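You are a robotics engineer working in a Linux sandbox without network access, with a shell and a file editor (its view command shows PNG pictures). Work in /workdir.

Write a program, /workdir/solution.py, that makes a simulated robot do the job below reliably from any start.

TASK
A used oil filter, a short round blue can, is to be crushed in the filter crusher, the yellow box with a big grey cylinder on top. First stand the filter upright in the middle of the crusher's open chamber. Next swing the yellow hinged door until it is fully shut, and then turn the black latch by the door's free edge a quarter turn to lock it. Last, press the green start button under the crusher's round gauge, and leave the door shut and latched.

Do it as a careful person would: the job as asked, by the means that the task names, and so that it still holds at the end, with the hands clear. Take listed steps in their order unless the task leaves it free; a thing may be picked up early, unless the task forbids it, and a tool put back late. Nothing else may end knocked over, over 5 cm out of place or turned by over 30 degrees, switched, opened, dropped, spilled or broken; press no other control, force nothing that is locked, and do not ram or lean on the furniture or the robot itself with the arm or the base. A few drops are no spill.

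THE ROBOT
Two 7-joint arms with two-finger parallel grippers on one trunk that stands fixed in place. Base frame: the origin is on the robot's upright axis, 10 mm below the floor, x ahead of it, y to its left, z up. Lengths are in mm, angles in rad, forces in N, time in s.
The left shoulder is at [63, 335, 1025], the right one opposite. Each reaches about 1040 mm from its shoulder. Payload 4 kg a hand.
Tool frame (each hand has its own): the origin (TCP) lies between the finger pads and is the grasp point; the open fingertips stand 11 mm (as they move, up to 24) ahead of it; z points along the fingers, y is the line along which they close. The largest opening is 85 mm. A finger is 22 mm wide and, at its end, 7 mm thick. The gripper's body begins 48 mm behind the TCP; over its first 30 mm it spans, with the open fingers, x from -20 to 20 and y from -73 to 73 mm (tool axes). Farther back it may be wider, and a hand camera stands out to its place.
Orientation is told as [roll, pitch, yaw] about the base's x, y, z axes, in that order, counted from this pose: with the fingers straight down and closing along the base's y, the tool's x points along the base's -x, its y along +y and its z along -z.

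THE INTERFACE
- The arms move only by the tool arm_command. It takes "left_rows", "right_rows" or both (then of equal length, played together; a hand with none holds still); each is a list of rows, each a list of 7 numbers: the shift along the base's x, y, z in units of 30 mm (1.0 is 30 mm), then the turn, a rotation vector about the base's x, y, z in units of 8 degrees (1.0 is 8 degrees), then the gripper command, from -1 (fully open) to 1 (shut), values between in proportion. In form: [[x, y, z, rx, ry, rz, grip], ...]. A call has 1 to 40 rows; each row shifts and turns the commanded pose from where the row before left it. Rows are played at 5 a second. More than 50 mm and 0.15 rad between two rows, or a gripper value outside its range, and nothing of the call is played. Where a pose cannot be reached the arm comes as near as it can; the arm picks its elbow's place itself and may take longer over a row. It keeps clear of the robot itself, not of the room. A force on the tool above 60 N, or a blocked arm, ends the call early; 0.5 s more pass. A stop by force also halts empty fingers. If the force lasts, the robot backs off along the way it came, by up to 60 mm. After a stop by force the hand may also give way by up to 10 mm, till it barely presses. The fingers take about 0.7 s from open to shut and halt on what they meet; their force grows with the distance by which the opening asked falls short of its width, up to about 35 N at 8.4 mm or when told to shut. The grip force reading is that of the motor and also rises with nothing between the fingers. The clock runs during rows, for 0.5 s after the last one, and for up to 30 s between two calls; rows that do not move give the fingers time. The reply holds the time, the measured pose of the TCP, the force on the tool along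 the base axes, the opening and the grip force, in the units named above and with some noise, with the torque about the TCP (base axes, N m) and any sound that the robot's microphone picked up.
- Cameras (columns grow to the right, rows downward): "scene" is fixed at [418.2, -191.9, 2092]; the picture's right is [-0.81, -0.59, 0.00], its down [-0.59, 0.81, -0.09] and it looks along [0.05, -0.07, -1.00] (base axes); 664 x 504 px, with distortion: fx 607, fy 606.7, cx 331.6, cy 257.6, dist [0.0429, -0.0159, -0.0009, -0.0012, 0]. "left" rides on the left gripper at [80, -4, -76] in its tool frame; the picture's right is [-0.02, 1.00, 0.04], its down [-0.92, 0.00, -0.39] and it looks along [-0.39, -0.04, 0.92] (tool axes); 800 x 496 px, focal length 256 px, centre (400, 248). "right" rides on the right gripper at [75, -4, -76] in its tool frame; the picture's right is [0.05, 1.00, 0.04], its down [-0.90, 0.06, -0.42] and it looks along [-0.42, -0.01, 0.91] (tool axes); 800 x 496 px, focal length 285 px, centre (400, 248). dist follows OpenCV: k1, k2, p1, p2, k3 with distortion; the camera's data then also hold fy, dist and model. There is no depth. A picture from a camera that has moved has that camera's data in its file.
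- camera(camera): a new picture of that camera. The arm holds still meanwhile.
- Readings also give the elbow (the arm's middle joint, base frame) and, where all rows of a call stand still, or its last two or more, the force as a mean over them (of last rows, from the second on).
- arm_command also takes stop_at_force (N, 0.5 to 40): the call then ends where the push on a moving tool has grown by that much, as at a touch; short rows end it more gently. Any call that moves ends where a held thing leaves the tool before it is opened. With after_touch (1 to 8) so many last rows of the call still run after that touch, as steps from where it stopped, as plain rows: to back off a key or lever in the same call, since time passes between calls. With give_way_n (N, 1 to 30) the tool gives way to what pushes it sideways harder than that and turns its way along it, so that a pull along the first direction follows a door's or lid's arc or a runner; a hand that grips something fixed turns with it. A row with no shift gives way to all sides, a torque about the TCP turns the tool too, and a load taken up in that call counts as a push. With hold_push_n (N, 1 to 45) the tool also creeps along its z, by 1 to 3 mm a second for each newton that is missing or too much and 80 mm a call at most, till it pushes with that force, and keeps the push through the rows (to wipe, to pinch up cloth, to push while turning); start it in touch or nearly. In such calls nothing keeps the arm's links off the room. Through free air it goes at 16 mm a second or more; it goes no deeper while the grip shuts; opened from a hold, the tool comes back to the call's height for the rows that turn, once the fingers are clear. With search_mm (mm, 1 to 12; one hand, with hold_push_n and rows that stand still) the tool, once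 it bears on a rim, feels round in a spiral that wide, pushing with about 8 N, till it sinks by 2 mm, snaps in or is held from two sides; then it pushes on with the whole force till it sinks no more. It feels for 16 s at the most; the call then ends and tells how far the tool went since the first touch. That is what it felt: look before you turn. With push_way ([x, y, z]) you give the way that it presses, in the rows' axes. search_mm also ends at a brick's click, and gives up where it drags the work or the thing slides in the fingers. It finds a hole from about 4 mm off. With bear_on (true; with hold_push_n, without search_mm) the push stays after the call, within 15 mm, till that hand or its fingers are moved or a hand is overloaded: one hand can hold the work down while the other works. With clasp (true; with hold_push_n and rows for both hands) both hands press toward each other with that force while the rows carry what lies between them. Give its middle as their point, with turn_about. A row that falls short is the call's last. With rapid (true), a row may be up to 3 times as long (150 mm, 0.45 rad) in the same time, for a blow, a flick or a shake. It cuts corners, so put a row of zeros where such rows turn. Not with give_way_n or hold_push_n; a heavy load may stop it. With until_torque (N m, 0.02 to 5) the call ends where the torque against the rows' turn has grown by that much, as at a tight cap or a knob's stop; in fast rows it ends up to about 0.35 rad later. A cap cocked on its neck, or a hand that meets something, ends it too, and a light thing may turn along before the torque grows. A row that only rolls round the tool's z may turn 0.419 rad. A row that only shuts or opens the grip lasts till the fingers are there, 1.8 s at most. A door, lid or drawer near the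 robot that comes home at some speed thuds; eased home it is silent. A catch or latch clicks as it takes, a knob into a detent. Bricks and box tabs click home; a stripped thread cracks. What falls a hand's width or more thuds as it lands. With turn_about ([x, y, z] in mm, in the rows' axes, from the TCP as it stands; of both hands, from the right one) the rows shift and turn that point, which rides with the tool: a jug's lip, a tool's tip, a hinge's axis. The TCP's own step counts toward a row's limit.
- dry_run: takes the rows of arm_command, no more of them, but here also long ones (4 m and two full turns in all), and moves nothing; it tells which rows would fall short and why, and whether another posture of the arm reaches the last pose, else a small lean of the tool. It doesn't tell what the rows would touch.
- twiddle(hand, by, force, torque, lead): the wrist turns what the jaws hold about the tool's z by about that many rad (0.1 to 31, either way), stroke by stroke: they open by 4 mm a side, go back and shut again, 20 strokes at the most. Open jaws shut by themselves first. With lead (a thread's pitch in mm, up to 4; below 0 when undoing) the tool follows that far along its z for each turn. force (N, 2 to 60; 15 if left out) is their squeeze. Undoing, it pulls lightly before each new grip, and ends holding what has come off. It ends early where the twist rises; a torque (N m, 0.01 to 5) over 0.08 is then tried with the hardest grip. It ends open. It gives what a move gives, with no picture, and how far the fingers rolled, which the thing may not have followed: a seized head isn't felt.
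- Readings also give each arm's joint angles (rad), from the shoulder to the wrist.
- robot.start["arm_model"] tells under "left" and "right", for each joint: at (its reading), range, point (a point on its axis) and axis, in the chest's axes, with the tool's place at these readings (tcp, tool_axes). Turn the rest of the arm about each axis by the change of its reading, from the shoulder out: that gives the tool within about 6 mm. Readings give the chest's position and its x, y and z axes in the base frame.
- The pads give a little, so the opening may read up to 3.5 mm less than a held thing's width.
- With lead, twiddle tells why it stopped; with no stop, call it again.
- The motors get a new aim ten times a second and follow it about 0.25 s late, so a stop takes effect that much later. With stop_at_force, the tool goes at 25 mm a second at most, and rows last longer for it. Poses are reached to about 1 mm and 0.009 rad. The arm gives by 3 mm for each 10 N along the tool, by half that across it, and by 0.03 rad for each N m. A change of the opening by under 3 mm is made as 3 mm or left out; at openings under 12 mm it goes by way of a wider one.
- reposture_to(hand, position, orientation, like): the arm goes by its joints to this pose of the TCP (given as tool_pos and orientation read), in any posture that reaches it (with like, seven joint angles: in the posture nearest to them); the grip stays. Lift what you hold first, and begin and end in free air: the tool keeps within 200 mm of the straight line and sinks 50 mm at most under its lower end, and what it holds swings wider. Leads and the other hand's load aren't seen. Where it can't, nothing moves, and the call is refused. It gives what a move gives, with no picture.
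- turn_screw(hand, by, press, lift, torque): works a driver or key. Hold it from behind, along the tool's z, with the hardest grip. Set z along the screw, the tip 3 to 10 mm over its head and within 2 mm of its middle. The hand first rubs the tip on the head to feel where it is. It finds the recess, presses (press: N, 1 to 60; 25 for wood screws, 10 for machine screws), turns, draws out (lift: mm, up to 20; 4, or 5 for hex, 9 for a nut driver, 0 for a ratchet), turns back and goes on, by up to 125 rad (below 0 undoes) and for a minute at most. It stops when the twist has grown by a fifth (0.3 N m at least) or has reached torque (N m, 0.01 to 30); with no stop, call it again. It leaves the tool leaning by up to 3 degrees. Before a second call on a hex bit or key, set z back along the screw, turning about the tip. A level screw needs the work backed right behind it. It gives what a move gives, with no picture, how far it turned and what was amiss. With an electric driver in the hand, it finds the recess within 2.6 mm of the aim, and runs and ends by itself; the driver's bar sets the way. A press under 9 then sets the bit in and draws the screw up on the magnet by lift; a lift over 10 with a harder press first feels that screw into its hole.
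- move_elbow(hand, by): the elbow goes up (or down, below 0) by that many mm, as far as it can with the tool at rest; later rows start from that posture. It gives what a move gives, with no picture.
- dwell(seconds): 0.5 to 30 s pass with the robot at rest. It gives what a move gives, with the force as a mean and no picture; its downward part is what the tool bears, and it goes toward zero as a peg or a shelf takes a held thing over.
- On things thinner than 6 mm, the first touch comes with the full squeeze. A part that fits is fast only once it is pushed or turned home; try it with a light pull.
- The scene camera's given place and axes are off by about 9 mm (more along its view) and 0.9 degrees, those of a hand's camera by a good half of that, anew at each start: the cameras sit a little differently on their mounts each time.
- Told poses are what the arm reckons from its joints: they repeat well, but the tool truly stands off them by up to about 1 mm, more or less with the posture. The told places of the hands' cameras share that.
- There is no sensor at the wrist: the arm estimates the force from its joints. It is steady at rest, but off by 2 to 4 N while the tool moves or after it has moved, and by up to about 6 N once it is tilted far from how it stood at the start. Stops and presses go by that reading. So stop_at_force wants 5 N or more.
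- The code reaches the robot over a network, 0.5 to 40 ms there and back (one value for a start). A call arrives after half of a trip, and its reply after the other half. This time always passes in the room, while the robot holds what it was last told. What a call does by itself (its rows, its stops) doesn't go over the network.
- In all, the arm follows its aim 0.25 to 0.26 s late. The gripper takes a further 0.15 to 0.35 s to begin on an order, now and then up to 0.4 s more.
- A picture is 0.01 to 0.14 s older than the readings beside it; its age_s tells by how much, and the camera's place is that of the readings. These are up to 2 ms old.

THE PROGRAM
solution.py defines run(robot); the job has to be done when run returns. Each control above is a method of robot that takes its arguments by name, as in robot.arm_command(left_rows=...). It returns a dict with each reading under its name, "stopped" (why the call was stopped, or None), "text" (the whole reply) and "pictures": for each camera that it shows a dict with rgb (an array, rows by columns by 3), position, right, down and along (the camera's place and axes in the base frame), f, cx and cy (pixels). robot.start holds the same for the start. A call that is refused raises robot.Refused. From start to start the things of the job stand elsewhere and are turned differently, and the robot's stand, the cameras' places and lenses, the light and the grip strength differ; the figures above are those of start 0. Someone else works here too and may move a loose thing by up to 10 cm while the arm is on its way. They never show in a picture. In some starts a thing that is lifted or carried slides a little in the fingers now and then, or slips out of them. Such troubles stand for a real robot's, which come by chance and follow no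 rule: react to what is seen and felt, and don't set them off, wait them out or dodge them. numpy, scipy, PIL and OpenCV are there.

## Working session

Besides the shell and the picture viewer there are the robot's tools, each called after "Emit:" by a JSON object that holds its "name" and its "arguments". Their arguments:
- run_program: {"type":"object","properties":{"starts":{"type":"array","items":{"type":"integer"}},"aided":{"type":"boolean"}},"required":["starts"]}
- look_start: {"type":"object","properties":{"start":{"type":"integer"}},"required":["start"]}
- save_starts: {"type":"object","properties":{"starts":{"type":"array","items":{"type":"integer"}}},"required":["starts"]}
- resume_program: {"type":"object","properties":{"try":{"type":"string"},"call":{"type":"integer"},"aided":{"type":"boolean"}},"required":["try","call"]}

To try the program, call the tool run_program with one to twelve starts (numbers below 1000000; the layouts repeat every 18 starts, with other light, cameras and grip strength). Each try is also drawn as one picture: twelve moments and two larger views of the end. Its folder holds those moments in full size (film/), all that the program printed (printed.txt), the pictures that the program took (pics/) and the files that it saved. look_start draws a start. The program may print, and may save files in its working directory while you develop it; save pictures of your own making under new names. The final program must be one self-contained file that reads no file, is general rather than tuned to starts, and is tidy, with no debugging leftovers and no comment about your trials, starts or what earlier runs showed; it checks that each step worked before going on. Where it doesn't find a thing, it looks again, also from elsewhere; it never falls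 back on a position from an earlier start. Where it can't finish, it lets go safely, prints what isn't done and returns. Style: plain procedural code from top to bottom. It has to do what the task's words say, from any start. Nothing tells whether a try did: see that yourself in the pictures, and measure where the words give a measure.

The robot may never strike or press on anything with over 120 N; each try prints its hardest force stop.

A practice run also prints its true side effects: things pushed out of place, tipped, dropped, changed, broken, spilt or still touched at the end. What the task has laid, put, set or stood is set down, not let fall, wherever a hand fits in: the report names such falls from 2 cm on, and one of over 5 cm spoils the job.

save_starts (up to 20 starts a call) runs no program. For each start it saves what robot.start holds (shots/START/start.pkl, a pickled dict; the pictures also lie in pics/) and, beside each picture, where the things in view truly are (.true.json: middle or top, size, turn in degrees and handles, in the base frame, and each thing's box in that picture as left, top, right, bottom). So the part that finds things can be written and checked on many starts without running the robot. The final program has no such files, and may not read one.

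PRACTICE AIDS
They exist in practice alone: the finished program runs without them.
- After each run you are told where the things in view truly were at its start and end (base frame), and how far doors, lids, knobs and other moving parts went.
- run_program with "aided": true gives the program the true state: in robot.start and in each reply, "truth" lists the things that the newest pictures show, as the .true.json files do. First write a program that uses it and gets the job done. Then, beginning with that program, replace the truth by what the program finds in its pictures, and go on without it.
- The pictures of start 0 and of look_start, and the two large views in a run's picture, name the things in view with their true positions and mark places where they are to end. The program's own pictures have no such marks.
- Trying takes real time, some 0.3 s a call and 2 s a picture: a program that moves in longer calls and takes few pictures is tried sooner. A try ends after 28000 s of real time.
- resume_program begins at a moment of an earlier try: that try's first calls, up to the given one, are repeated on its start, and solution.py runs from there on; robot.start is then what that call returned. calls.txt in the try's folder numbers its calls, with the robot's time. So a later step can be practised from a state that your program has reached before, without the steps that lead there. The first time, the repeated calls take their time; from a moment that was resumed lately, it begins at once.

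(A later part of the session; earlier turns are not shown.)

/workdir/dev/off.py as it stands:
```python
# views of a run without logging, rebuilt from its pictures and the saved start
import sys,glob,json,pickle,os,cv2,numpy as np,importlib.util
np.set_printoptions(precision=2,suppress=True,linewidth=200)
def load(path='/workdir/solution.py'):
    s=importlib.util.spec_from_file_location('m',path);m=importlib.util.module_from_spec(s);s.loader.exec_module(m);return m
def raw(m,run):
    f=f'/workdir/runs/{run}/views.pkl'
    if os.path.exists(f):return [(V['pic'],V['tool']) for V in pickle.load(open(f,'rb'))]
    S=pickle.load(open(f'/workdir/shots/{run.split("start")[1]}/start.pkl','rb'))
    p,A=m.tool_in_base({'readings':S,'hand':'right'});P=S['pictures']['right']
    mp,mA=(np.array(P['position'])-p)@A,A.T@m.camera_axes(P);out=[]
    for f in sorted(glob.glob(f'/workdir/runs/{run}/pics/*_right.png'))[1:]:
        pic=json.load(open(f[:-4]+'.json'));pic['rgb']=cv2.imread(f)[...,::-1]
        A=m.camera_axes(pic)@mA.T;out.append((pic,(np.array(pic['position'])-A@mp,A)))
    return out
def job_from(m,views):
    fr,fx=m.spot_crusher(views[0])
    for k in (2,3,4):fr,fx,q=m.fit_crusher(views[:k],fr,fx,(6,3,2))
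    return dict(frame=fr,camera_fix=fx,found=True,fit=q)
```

Emit:
{"name": "run_program", "arguments": {"starts": [54014,54015,54016,54017,54018,54019,54020,54021,54022]}}

```text
start 54014: the program ran to its end; ended at 176 s after 83 calls; force stops 0; side effects: none; picture: runs/028_start54014/film.png
truly, at the start (base frame, mm): used oil filter middle [692.0, -58.0, 911.0], turned 175.0 degrees; filter crusher chamber top [885.0, -56.0, 916.0], turned -85.0 degrees; filter crusher door middle [622.0, 55.0, 1008.0], turned to 105.2 degrees (shut 0.0, open 110.0); filter crusher door latch middle [740.0, -195.0, 1107.0], turned to 90.0 degrees (shut 0.0, open 90.0); filter crusher start button middle [771.0, -221.0, 956.0], slid to -0.0 (shut 0.0, open 5.0); oil filter crusher gauge needle middle [754.0, -216.0, 1030.0], turned to -0.0 degrees (shut 0.0, open 270.0); filter dome middle [692.0, -58.0, 950.0], slid to 0.0 (shut 0.0, open 38.0)
truly, at the end (base frame, mm): used oil filter middle [885.0, -56.0, 941.0], turned 175.0 degrees; filter crusher chamber top [885.0, -56.0, 916.0], turned -85.0 degrees; filter crusher door middle [753.0, -71.0, 1008.0], turned to -0.0 degrees (shut 0.0, open 110.0); filter crusher door latch middle [740.0, -190.0, 1102.0], turned to -0.0 degrees (shut 0.0, open 90.0); filter crusher start button middle [771.0, -221.0, 956.0], slid to -0.0 (shut 0.0, open 5.0); oil filter crusher gauge needle middle [754.0, -216.0, 1030.0], turned to 0.0 degrees (shut 0.0, open 270.0); filter dome middle [885.0, -56.0, 942.0], slid to 38.0 (shut 0.0, open 38.0); screenwash jug middle [485.0, 636.0, 956.0], turned -175.0 degrees
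truly, parts that move: filter crusher door turns from 0 (shut) to 110 (open) degrees: 105.2 at the start, -0 to 105.2 on the way, -0 at the end; filter crusher door latch turns from 0 (shut) to 90 (open) degrees: 90 at the start, -0 to 90 on the way, -0 at the end; filter crusher start button slides from 0 (shut) to 5 (open) mm: -0 at the start, -0 to 2.9 on the way, -0 at the end; oil filter crusher gauge needle turns from 0 (shut) to 270 (open) degrees: -0 at the start, -0 to 168 on the way, 0 at the end; filter dome slides from 0 (shut) to 38 (open) mm: 0 at the start, 0 to 38 on the way, 38 at the end; crusher ram slides from 0 (shut) to 85 (open) mm: 0.1 at the start, 0.1 to 79.6 on the way, 0.1 at the end
Done: the filter is in the chamber, the door is shut and latched, and the crusher was started.

start 54015: the program ran to its end; ended at 191 s after 91 calls; force stops 0; side effects: none; picture: runs/028_start54015/film.png
truly, at the start (base frame, mm): used oil filter middle [540.0, -358.0, 897.0], turned 152.0 degrees; filter crusher chamber top [845.0, -165.0, 902.0], turned -94.0 degrees; filter crusher door middle [598.0, -43.0, 994.0], turned to 91.8 degrees (shut 0.0, open 110.0); filter crusher door latch middle [682.0, -282.0, 1093.0], turned to 90.0 degrees (shut 0.0, open 90.0); filter crusher start button middle [709.0, -311.0, 942.0], slid to -0.0 (shut 0.0, open 5.0); filter dome middle [540.0, -358.0, 936.0], slid to 0.0 (shut 0.0, open 38.0); oil filter crusher gauge needle middle [693.0, -304.0, 1016.0], turned to -0.0 degrees (shut 0.0, open 270.0); screenwash jug middle [579.0, 383.0, 942.0], turned -165.0 degrees
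truly, at the end (base frame, mm): used oil filter middle [846.0, -166.0, 927.0], turned -167.0 degrees; filter crusher chamber top [845.0, -165.0, 902.0], turned -94.0 degrees; filter crusher door middle [713.0, -160.0, 994.0], turned to -0.0 degrees (shut 0.0, open 110.0); filter crusher door latch middle [682.0, -276.0, 1088.0], turned to -0.0 degrees (shut 0.0, open 90.0); filter crusher start button middle [709.0, -311.0, 942.0], slid to -0.0 (shut 0.0, open 5.0); oil filter crusher gauge needle middle [693.0, -304.0, 1016.0], turned to 0.0 degrees (shut 0.0, open 270.0); crusher ram middle [845.0, -165.0, 1083.0], slid to 0.1 (shut 0.0, open 85.0); filter dome middle [846.0, -166.0, 928.0], slid to 38.0 (shut 0.0, open 38.0)
truly, parts that move: filter crusher door turns from 0 (shut) to 110 (open) degrees: 91.8 at the start, -0 to 91.8 on the way, -0 at the end; filter crusher door latch turns from 0 (shut) to 90 (open) degrees: 90 at the start, -0 to 90 on the way, -0 at the end; filter crusher start button slides from 0 (shut) to 5 (open) mm: -0 at the start, -0 to 5 on the way, -0 at the end; filter dome slides from 0 (shut) to 38 (open) mm: 0 at the start, 0 to 38 on the way, 38 at the end; oil filter crusher gauge needle turns from 0 (shut) to 270 (open) degrees: -0 at the start, -0 to 167.5 on the way, 0 at the end; crusher ram slides from 0 (shut) to 85 (open) mm: 0.1 at the start, 0.1 to 79.6 on the way, 0.1 at the end
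Done: the filter is in the chamber, the door is shut and latched, and the crusher was started.

start 54016: the program ran to its end; ended at 178 s after 86 calls; force stops 0; side effects: none; picture: runs/028_start54016/film.png
truly, at the start (base frame, mm): used oil filter middle [692.0, -107.0, 913.0], turned -123.0 degrees; filter crusher chamber top [879.0, -29.0, 918.0], turned -85.0 degrees; filter crusher door middle [616.0, 84.0, 1011.0], turned to 106.1 degrees (shut 0.0, open 110.0); filter crusher door latch middle [734.0, -168.0, 1109.0], turned to 90.0 degrees (shut 0.0, open 90.0); filter crusher start button middle [765.0, -194.0, 958.0], slid to -0.0 (shut 0.0, open 5.0)
truly, at the end (base frame, mm): used oil filter middle [880.0, -29.0, 943.0], turned -124.0 degrees; filter crusher chamber top [879.0, -29.0, 918.0], turned -85.0 degrees; filter crusher door middle [747.0, -44.0, 1011.0], turned to -0.0 degrees (shut 0.0, open 110.0); filter crusher door latch middle [734.0, -163.0, 1104.0], turned to -0.0 degrees (shut 0.0, open 90.0); filter crusher start button middle [765.0, -194.0, 958.0], slid to -0.0 (shut 0.0, open 5.0); oil filter crusher gauge needle middle [748.0, -189.0, 1032.0], turned to 0.0 degrees (shut 0.0, open 270.0); crusher ram middle [879.0, -29.0, 1099.0], slid to 0.1 (shut 0.0, open 85.0); filter dome middle [880.0, -29.0, 944.0], slid to 38.0 (shut 0.0, open 38.0)
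truly, parts that move: filter crusher door turns from 0 (shut) to 110 (open) degrees: 106.1 at the start, -0 to 106.1 on the way, -0 at the end; filter crusher door latch turns from 0 (shut) to 90 (open) degrees: 90 at the start, -0 to 90 on the way, -0 at the end; filter crusher start button slides from 0 (shut) to 5 (open) mm: -0 at the start, -0 to 5 on the way, -0 at the end; filter dome slides from 0 (shut) to 38 (open) mm: 0 at the start, 0 to 38 on the way, 38 at the end; oil filter crusher gauge needle turns from 0 (shut) to 270 (open) degrees: -0 at the start, -0 to 167.7 on the way, 0 at the end; crusher ram slides from 0 (shut) to 85 (open) mm: 0.1 at the start, 0.1 to 79.6 on the way, 0.1 at the end
Done: the filter is in the chamber, the door is shut and latched, and the crusher was started.

start 54017: the program ran to its end; ended at 189 s after 88 calls; force stops 0; side effects: none; picture: runs/028_start54017/film.png
truly, at the start (base frame, mm): used oil filter middle [585.0, -265.0, 909.0], turned -20.0 degrees; filter crusher chamber top [874.0, -171.0, 914.0], turned -97.0 degrees; filter crusher door middle [636.0, -15.0, 1006.0], turned to 102.4 degrees (shut 0.0, open 110.0); filter crusher door latch middle [705.0, -279.0, 1105.0], turned to 90.0 degrees (shut 0.0, open 90.0); filter crusher start button middle [730.0, -310.0, 954.0], slid to -0.0 (shut 0.0, open 5.0); filter dome middle [585.0, -265.0, 948.0], slid to 0.0 (shut 0.0, open 38.0); oil filter crusher gauge needle middle [714.0, -302.0, 1028.0], turned to -0.0 degrees (shut 0.0, open 270.0)
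truly, at the end (base frame, mm): used oil filter middle [873.0, -172.0, 939.0], turned -1.0 degrees; filter crusher chamber top [874.0, -171.0, 914.0], turned -97.0 degrees; filter crusher door middle [741.0, -159.0, 1006.0], turned to -0.0 degrees (shut 0.0, open 110.0); filter crusher door latch middle [705.0, -274.0, 1100.0], turned to -0.0 degrees (shut 0.0, open 90.0); filter crusher start button middle [730.0, -310.0, 954.0], slid to -0.0 (shut 0.0, open 5.0); oil filter crusher gauge needle middle [714.0, -302.0, 1028.0], turned to 0.0 degrees (shut 0.0, open 270.0); crusher ram middle [874.0, -171.0, 1095.0], slid to 0.1 (shut 0.0, open 85.0); filter dome middle [873.0, -172.0, 940.0], slid to 38.0 (shut 0.0, open 38.0)
truly, parts that move: filter crusher door turns from 0 (shut) to 110 (open) degrees: 102.4 at the start, 0 to 102.4 on the way, -0 at the end; filter crusher door latch turns from 0 (shut) to 90 (open) degrees: 90 at the start, -0 to 90 on the way, -0 at the end; filter crusher start button slides from 0 (shut) to 5 (open) mm: -0 at the start, -0 to 3.1 on the way, -0 at the end; filter dome slides from 0 (shut) to 38 (open) mm: 0 at the start, 0 to 38 on the way, 38 at the end; oil filter crusher gauge needle turns from 0 (shut) to 270 (open) degrees: -0 at the start, -0 to 168 on the way, 0 at the end; crusher ram slides from 0 (shut) to 85 (open) mm: 0.1 at the start, 0.1 to 79.6 on the way, 0.1 at the end
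Done: the filter is in the chamber, the door is shut and latched, and the crusher was started.

start 54018: the program ran to its end; ended at 242 s after 118 calls; force stops 0; side effects: none; picture: runs/028_start54018/film.png
truly, at the start (base frame, mm): used oil filter middle [729.0, -311.0, 915.0], turned 131.0 degrees; filter crusher chamber top [891.0, -10.0, 920.0], turned -86.0 degrees; filter crusher door middle [629.0, 104.0, 1012.0], turned to 105.6 degrees (shut 0.0, open 110.0); filter crusher door latch middle [746.0, -148.0, 1111.0], turned to 90.0 degrees (shut 0.0, open 90.0); filter crusher start button middle [776.0, -174.0, 960.0], slid to -0.0 (shut 0.0, open 5.0)
truly, at the end (base frame, mm): used oil filter middle [886.0, -11.0, 945.0], turned 127.0 degrees; filter crusher door middle [759.0, -24.0, 1012.0], turned to -0.0 degrees (shut 0.0, open 110.0); filter crusher door latch middle [745.0, -143.0, 1106.0], turned to -0.0 degrees (shut 0.0, open 90.0); filter crusher start button middle [776.0, -174.0, 960.0], slid to -0.0 (shut 0.0, open 5.0); oil filter crusher gauge needle middle [759.0, -169.0, 1034.0], turned to 0.0 degrees (shut 0.0, open 270.0); filter dome middle [886.0, -11.0, 946.0], slid to 38.0 (shut 0.0, open 38.0)
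truly, parts that move: filter crusher door turns from 0 (shut) to 110 (open) degrees: 105.6 at the start, -0 to 105.6 on the way, -0 at the end; filter crusher door latch turns from 0 (shut) to 90 (open) degrees: 90 at the start, -0 to 90 on the way, -0 at the end; filter crusher start button slides from 0 (shut) to 5 (open) mm: -0 at the start, -0 to 5 on the way, -0 at the end; screenwash tap turns from 0 (shut) to 90 (open) degrees: -0 at the start, -0 to -0 on the way, -0 at the end; filter dome slides from 0 (shut) to 38 (open) mm: 0 at the start, 0 to 38 on the way, 38 at the end; crusher ram slides from 0 (shut) to 85 (open) mm: 0.1 at the start, 0.1 to 79.6 on the way, 0.1 at the end; oil filter crusher gauge needle turns from 0 (shut) to 270 (open) degrees: -0 at the start, -0 to 167.6 on the way, 0 at the end
Done: the filter is in the chamber, the door is shut and latched, and the crusher was started.

start 54019: the program ran to its end; ended at 216 s after 102 calls; force stops 0; side effects: none; picture: runs/028_start54019/film.png
truly, at the start (base frame, mm): used oil filter middle [577.0, -226.0, 897.0], turned -66.0 degrees; filter crusher chamber top [890.0, -115.0, 902.0], turned -91.0 degrees; filter crusher door middle [638.0, 16.0, 994.0], turned to 102.4 degrees (shut 0.0, open 110.0); filter crusher door latch middle [732.0, -239.0, 1093.0], turned to 90.0 degrees (shut 0.0, open 90.0); filter crusher start button middle [760.0, -267.0, 942.0], slid to -0.0 (shut 0.0, open 5.0); filter dome middle [577.0, -226.0, 936.0], slid to 0.0 (shut 0.0, open 38.0); oil filter crusher gauge needle middle [744.0, -261.0, 1016.0], turned to -0.0 degrees (shut 0.0, open 270.0)
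truly, at the end (base frame, mm): used oil filter middle [890.0, -114.0, 927.0], turned -50.0 degrees; filter crusher chamber top [890.0, -115.0, 902.0], turned -91.0 degrees; filter crusher door middle [757.0, -116.0, 994.0], turned to -0.0 degrees (shut 0.0, open 110.0); filter crusher door latch middle [733.0, -234.0, 1088.0], turned to -0.0 degrees (shut 0.0, open 90.0); filter crusher start button middle [760.0, -267.0, 942.0], slid to -0.0 (shut 0.0, open 5.0); oil filter crusher gauge needle middle [744.0, -261.0, 1016.0], turned to 0.0 degrees (shut 0.0, open 270.0); crusher ram middle [890.0, -115.0, 1083.0], slid to 0.1 (shut 0.0, open 85.0); filter dome middle [890.0, -114.0, 928.0], slid to 38.0 (shut 0.0, open 38.0)
truly, parts that move: filter crusher door turns from 0 (shut) to 110 (open) degrees: 102.4 at the start, -0 to 102.4 on the way, -0 at the end; filter crusher door latch turns from 0 (shut) to 90 (open) degrees: 90 at the start, -0 to 90 on the way, -0 at the end; filter crusher start button slides from 0 (shut) to 5 (open) mm: -0 at the start, -0 to 5 on the way, -0 at the end; filter dome slides from 0 (shut) to 38 (open) mm: 0 at the start, 0 to 38 on the way, 38 at the end; oil filter crusher gauge needle turns from 0 (shut) to 270 (open) degrees: -0 at the start, -0 to 167.5 on the way, 0 at the end; crusher ram slides from 0 (shut) to 85 (open) mm: 0.1 at the start, 0.1 to 79.6 on the way, 0.1 at the end
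Done: the filter is in the chamber, the door is shut and latched, and the crusher was started.

start 54020: the program ran to its end; ended at 193 s after 89 calls; force stops 0; side effects: none; picture: runs/028_start54020/film.png
truly, at the start (base frame, mm): used oil filter middle [546.0, -187.0, 912.0], turned -113.0 degrees; filter crusher chamber top [880.0, -48.0, 917.0], turned -86.0 degrees; filter crusher door middle [618.0, 70.0, 1009.0], turned to 108.2 degrees (shut 0.0, open 110.0); filter crusher door latch middle [735.0, -187.0, 1108.0], turned to 90.0 degrees (shut 0.0, open 90.0); filter crusher start button middle [766.0, -213.0, 957.0], slid to -0.0 (shut 0.0, open 5.0); filter dome middle [546.0, -187.0, 951.0], slid to 0.0 (shut 0.0, open 38.0)
truly, at the end (base frame, mm): used oil filter middle [881.0, -50.0, 942.0], turned -74.0 degrees; filter crusher chamber top [880.0, -48.0, 917.0], turned -86.0 degrees; filter crusher door middle [748.0, -63.0, 1009.0], turned to -0.0 degrees (shut 0.0, open 110.0); filter crusher door latch middle [735.0, -182.0, 1103.0], turned to -0.0 degrees (shut 0.0, open 90.0); filter crusher start button middle [766.0, -213.0, 957.0], slid to -0.0 (shut 0.0, open 5.0); oil filter crusher gauge needle middle [749.0, -208.0, 1031.0], turned to 0.0 degrees (shut 0.0, open 270.0); filter dome middle [881.0, -50.0, 943.0], slid to 38.0 (shut 0.0, open 38.0); coolant jug middle [477.0, 709.0, 957.0], turned -176.0 degrees
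truly, parts that move: filter crusher door turns from 0 (shut) to 110 (open) degrees: 108.2 at the start, -0 to 108.2 on the way, -0 at the end; filter crusher door latch turns from 0 (shut) to 90 (open) degrees: 90 at the start, -0 to 90 on the way, -0 at the end; filter crusher start button slides from 0 (shut) to 5 (open) mm: -0 at the start, -0 to 5 on the way, -0 at the end; filter dome slides from 0 (shut) to 38 (open) mm: 0 at the start, 0 to 38 on the way, 38 at the end; oil filter crusher gauge needle turns from 0 (shut) to 270 (open) degrees: -0 at the start, -0 to 167.5 on the way, 0 at the end; crusher ram slides from 0 (shut) to 85 (open) mm: 0.1 at the start, 0.1 to 79.6 on the way, 0.1 at the end
Done: the filter is in the chamber, the door is shut and latched, and the crusher was started.

start 54021: the program ran to its end; ended at 175 s after 80 calls; force stops 0; side effects: none; picture: runs/028_start54021/film.png
truly, at the start (base frame, mm): used oil filter middle [461.0, -95.0, 903.0], turned 78.0 degrees; filter crusher chamber top [840.0, -128.0, 908.0], turned -92.0 degrees; filter crusher door middle [590.0, -1.0, 1000.0], turned to 97.1 degrees (shut 0.0, open 110.0); filter crusher door latch middle [680.0, -249.0, 1099.0], turned to 90.0 degrees (shut 0.0, open 90.0); filter crusher start button middle [707.0, -278.0, 948.0], slid to -0.0 (shut 0.0, open 5.0); filter dome middle [461.0, -95.0, 942.0], slid to 0.0 (shut 0.0, open 38.0); oil filter crusher gauge needle middle [691.0, -271.0, 1022.0], turned to -0.0 degrees (shut 0.0, open 270.0); crusher ram middle [840.0, -128.0, 1089.0], slid to 0.1 (shut 0.0, open 85.0)
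truly, at the end (base frame, mm): used oil filter middle [840.0, -130.0, 933.0], turned 87.0 degrees; filter crusher chamber top [840.0, -128.0, 908.0], turned -92.0 degrees; filter crusher door middle [707.0, -127.0, 1000.0], turned to -0.0 degrees (shut 0.0, open 110.0); filter crusher door latch middle [680.0, -243.0, 1094.0], turned to -0.0 degrees (shut 0.0, open 90.0); filter crusher start button middle [707.0, -278.0, 948.0], slid to -0.0 (shut 0.0, open 5.0); oil filter crusher gauge needle middle [691.0, -271.0, 1022.0], turned to 0.0 degrees (shut 0.0, open 270.0); crusher ram middle [840.0, -128.0, 1089.0], slid to 0.1 (shut 0.0, open 85.0); filter dome middle [840.0, -130.0, 934.0], slid to 38.0 (shut 0.0, open 38.0)
truly, parts that move: filter crusher door turns from 0 (shut) to 110 (open) degrees: 97.1 at the start, -0 to 97.1 on the way, -0 at the end; filter crusher door latch turns from 0 (shut) to 90 (open) degrees: 90 at the start, -0 to 90 on the way, -0 at the end; filter crusher start button slides from 0 (shut) to 5 (open) mm: -0 at the start, -0 to 5 on the way, -0 at the end; filter dome slides from 0 (shut) to 38 (open) mm: 0 at the start, 0 to 38 on the way, 38 at the end; oil filter crusher gauge needle turns from 0 (shut) to 270 (open) degrees: -0 at the start, -0 to 167.5 on the way, 0 at the end; crusher ram slides from 0 (shut) to 85 (open) mm: 0.1 at the start, 0.1 to 79.6 on the way, 0.1 at the end
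Done: the filter is in the chamber, the door is shut and latched, and the crusher was started.

start 54022: the program ran to its end; ended at 214 s after 99 calls; force stops 0; side effects: none; picture: runs/028_start54022/film.png
truly, at the start (base frame, mm): used oil filter middle [514.0, -207.0, 900.0], turned 110.0 degrees; filter crusher chamber top [866.0, -82.0, 905.0], turned -89.0 degrees; filter crusher door middle [610.0, 46.0, 998.0], turned to 105.2 degrees (shut 0.0, open 110.0); filter crusher door latch middle [713.0, -211.0, 1096.0], turned to 90.0 degrees (shut 0.0, open 90.0); filter crusher start button middle [742.0, -239.0, 945.0], slid to -0.0 (shut 0.0, open 5.0); filter dome middle [514.0, -207.0, 939.0], slid to 0.0 (shut 0.0, open 38.0)
truly, at the end (base frame, mm): used oil filter middle [865.0, -81.0, 930.0], turned 140.0 degrees; filter crusher chamber top [866.0, -82.0, 905.0], turned -89.0 degrees; filter crusher door middle [733.0, -88.0, 998.0], turned to -0.0 degrees (shut 0.0, open 110.0); filter crusher door latch middle [713.0, -206.0, 1091.0], turned to -0.0 degrees (shut 0.0, open 90.0); filter crusher start button middle [742.0, -239.0, 945.0], slid to -0.0 (shut 0.0, open 5.0); oil filter crusher gauge needle middle [725.0, -233.0, 1019.0], turned to 0.0 degrees (shut 0.0, open 270.0); filter dome middle [865.0, -81.0, 931.0], slid to 38.0 (shut 0.0, open 38.0)
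truly, parts that move: filter crusher door turns from 0 (shut) to 110 (open) degrees: 105.2 at the start, -0 to 105.2 on the way, -0 at the end; filter crusher door latch turns from 0 (shut) to 90 (open) degrees: 90 at the start, -0 to 90 on the way, -0 at the end; filter crusher start button slides from 0 (shut) to 5 (open) mm: -0 at the start, -0 to 5 on the way, -0 at the end; filter dome slides from 0 (shut) to 38 (open) mm: 0 at the start, 0 to 38 on the way, 38 at the end; screenwash tap turns from 0 (shut) to 90 (open) degrees: -0 at the start, -0 to -0 on the way, -0 at the end; oil filter crusher gauge needle turns from 0 (shut) to 270 (open) degrees: -0 at the start, -0 to 167.6 on the way, 0 at the end; crusher ram slides from 0 (shut) to 85 (open) mm: 0.1 at the start, 0.1 to 79.6 on the way, 0.1 at the end
Done: the filter is in the chamber, the door is shut and latched, and the crusher was started.
```

Emit:
{"name": "save_starts", "arguments": {"starts": [54005,54006,54007,54008,54009,54010,54011,54012,54013,54014,54015,54016,54017,54018,54019,54020,54021,54022]}}

```text
shots/54005: start.pkl, pics/000_scene.true.json, pics/000_right.true.json, pics/000_left.true.json
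shots/54006: start.pkl, pics/000_scene.true.json, pics/000_right.true.json, pics/000_left.true.json
shots/54007: start.pkl, pics/000_scene.true.json, pics/000_right.true.json, pics/000_left.true.json
shots/54008: start.pkl, pics/000_scene.true.json, pics/000_right.true.json, pics/000_left.true.json
shots/54009: start.pkl, pics/000_scene.true.json, pics/000_right.true.json, pics/000_left.true.json
shots/54010: start.pkl, pics/000_scene.true.json, pics/000_right.true.json, pics/000_left.true.json
shots/54011: start.pkl, pics/000_scene.true.json, pics/000_right.true.json, pics/000_left.true.json
shots/54012: start.pkl, pics/000_scene.true.json, pics/000_right.true.json, pics/000_left.true.json
shots/54013: start.pkl, pics/000_scene.true.json, pics/000_right.true.json, pics/000_left.true.json
shots/54014: start.pkl, pics/000_scene.true.json, pics/000_right.true.json, pics/000_left.true.json
shots/54015: start.pkl, pics/000_scene.true.json, pics/000_right.true.json, pics/000_left.true.json
shots/54016: start.pkl, pics/000_scene.true.json, pics/000_right.true.json, pics/000_left.true.json
shots/54017: start.pkl, pics/000_scene.true.json, pics/000_right.true.json, pics/000_left.true.json
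shots/54018: start.pkl, pics/000_scene.true.json, pics/000_right.true.json, pics/000_left.true.json
shots/54019: start.pkl, pics/000_scene.true.json, pics/000_right.true.json, pics/000_left.true.json
shots/54020: start.pkl, pics/000_scene.true.json, pics/000_right.true.json, pics/000_left.true.json
shots/54021: start.pkl, pics/000_scene.true.json, pics/000_right.true.json, pics/000_left.true.json
shots/54022: start.pkl, pics/000_scene.true.json, pics/000_right.true.json, pics/000_left.true.json
```

```bash
cd /workdir && cat dev/story.py; for d in runs/027_* runs/028_*; do echo "== $d: $(cat $d/printed.txt | tr '\n' '|')"; done
```

```text
from off import *
from multiprocessing import Pool
m=load()
def one(d):
    run=os.path.basename(d);R=raw(m,run);g=m.white_balance(m.view_of(*R[0]));V=[m.view_of(*r,g) for r in R];job=job_from(m,V)
    pickle.dump(job,open(d+'/job.pkl','wb'))
    def see(vs):
        fits=[];ff=m.fit_filter
        def w(*x):
            r=ff(*x);fits.append(r);return r
        m.fit_filter=w;s=m.see_filter(job,vs,0.3);m.fit_filter=ff
        return '-' if s is None else '(%d,%d%s|%.1f)'%(s[0],s[1],' lean' if s[4] else '',[f[0] for f in fits if f[1] is s][0])
    s=run[4:].ljust(12)+'g%.2f '%(g[2]/g[0])+see(V[:4])
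    for v in V[4:-2]:
        pose=m.pose_from(m.from_base(job['frame'],v['tool'][0]),m.turn_z(-job['frame'][3])@v['tool'][1])
        if abs(pose[0]+176)<6 and abs(pose[2]-62)<4:
            rim=pose[:3]+m.turn_z(pose[3]+np.linspace(-.5,.5,9))@[26.5,0,89-45-7]
            a,b=(m.sample(m.blueness(v),m.pixels_of(job,v,rim+[0,0,r])) for r in(-4.5,4.5));s+=' sit%.1f'%np.median(a-b)
        else:s+=' '+see([v])
    return s
if __name__=='__main__':
    print('\n'.join(Pool(2).map(one,[f for p in sys.argv[1:] for f in sorted(glob.glob(f'/workdir/runs/{p}*'))])))
== runs/027_start54005: Done: the filter is in the chamber, the door is shut and latched, and the crusher was started.|
== runs/027_start54006: Done: the filter is in the chamber, the door is shut and latched, and the crusher was started.|
== runs/027_start54007: Done: the filter is in the chamber, the door is shut and latched, and the crusher was started.|
== runs/027_start54008: Done: the filter is in the chamber, the door is shut and latched, and the crusher was started.|
== runs/027_start54009: Done: the filter is in the chamber, the door is shut and latched, and the crusher was started.|
== runs/027_start54010: Done: the filter is in the chamber, the door is shut and latched, and the crusher was started.|
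== runs/027_start54011: Done: the filter is in the chamber, the door is shut and latched, and the crusher was started.|
== runs/027_start54012: Done: the filter is in the chamber, the door is shut and latched, and the crusher was started.|
== runs/027_start54013: Done: the filter is in the chamber, the door is shut and latched, and the crusher was started.|
== runs/028_start54014: Done: the filter is in the chamber, the door is shut and latched, and the crusher was started.|
== runs/028_start54015: Done: the filter is in the chamber, the door is shut and latched, and the crusher was started.|
== runs/028_start54016: Done: the filter is in the chamber, the door is shut and latched, and the crusher was started.|
== runs/028_start54017: Done: the filter is in the chamber, the door is shut and latched, and the crusher was started.|
== runs/028_start54018: Done: the filter is in the chamber, the door is shut and latched, and the crusher was started.|
== runs/028_start54019: Done: the filter is in the chamber, the door is shut and latched, and the crusher was started.|
== runs/028_start54020: Done: the filter is in the chamber, the door is shut and latched, and the crusher was started.|
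== runs/028_start54021: Done: the filter is in the chamber, the door is shut and latched, and the crusher was started.|
== runs/028_start54022: Done: the filter is in the chamber, the door is shut and latched, and the crusher was started.|
```

View /workdir/runs/028_start54018/film.png

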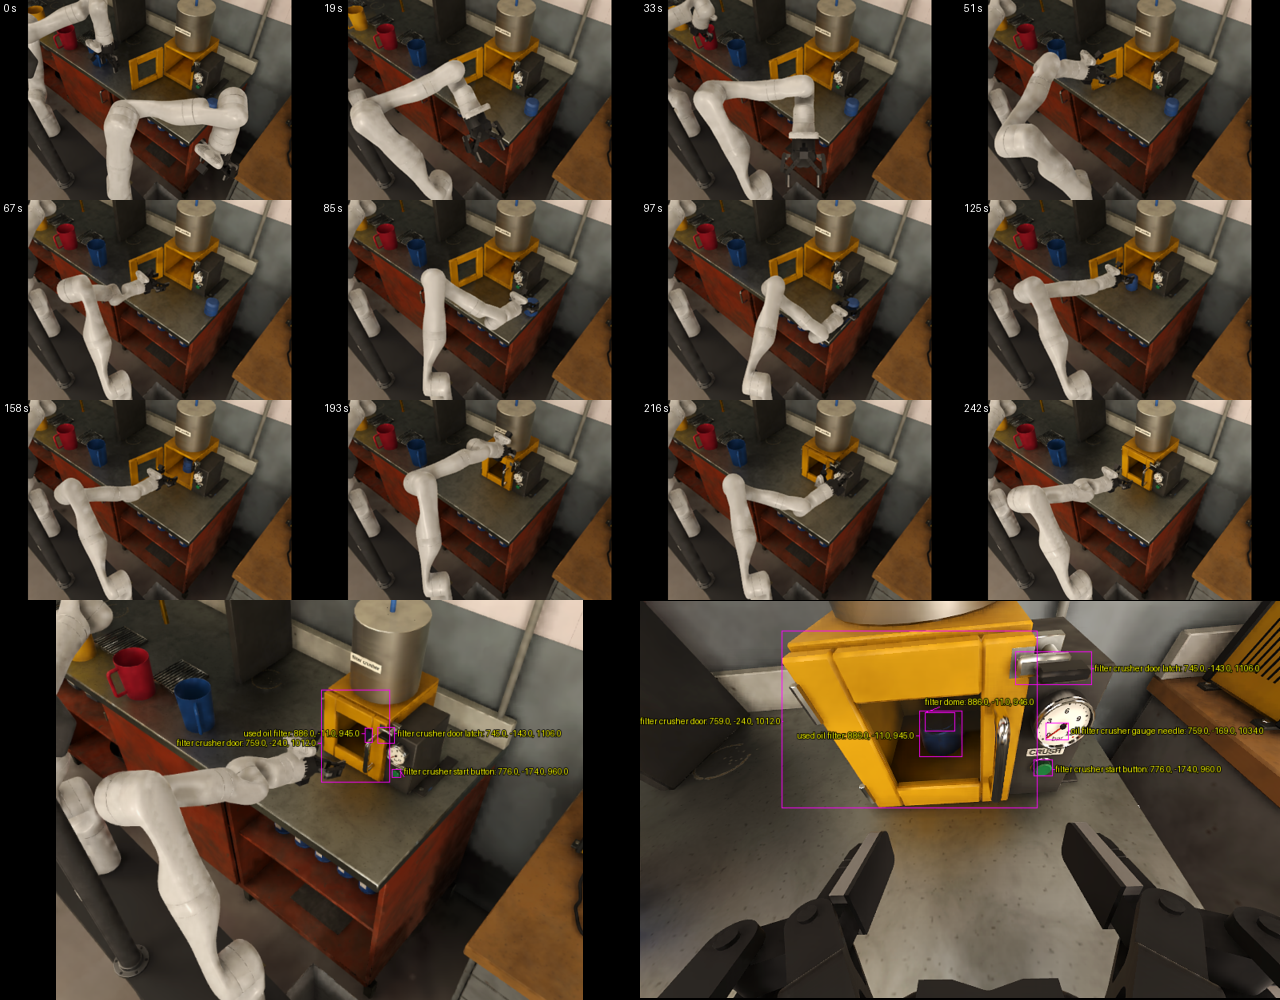

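```bash
cd /workdir/dev && OMP_NUM_THREADS=1 timeout 560 python3 story.py 027 028
```

```text
multiprocessing.pool.RemoteTraceback: 
"""
Traceback (most recent call last):
  File "/workdir/dev/story.py", line 5, in one
    run=os.path.basename(d);R=raw(m,run);g=m.white_balance(m.view_of(*R[0]));V=[m.view_of(*r,g) for r in R];job=job_from(m,V)
                                                                                                                ~~~~~~~~^^^^^
  File "/workdir/dev/off.py", line 17, in job_from
    fr,fx=m.spot_crusher(views[0])
    ^^^^^
TypeError: cannot unpack non-iterable NoneType object
"""

The above exception was the direct cause of the following exception:

Traceback (most recent call last):
  File "/workdir/dev/story.py", line 22, in <module>
    print('\n'.join(Pool(2).map(one,[f for p in sys.argv[1:] for f in sorted(glob.glob(f'/workdir/runs/{p}*'))])))
                    ~~~~~~~~~~~^^^^^^^^^^^^^^^^^^^^^^^^^^^^^^^^^^^^^^^^^^^^^^^^^^^^^^^^^^^^^^^^^^^^^^^^^^^^^^^^^
TypeError: cannot unpack non-iterable NoneType object
```

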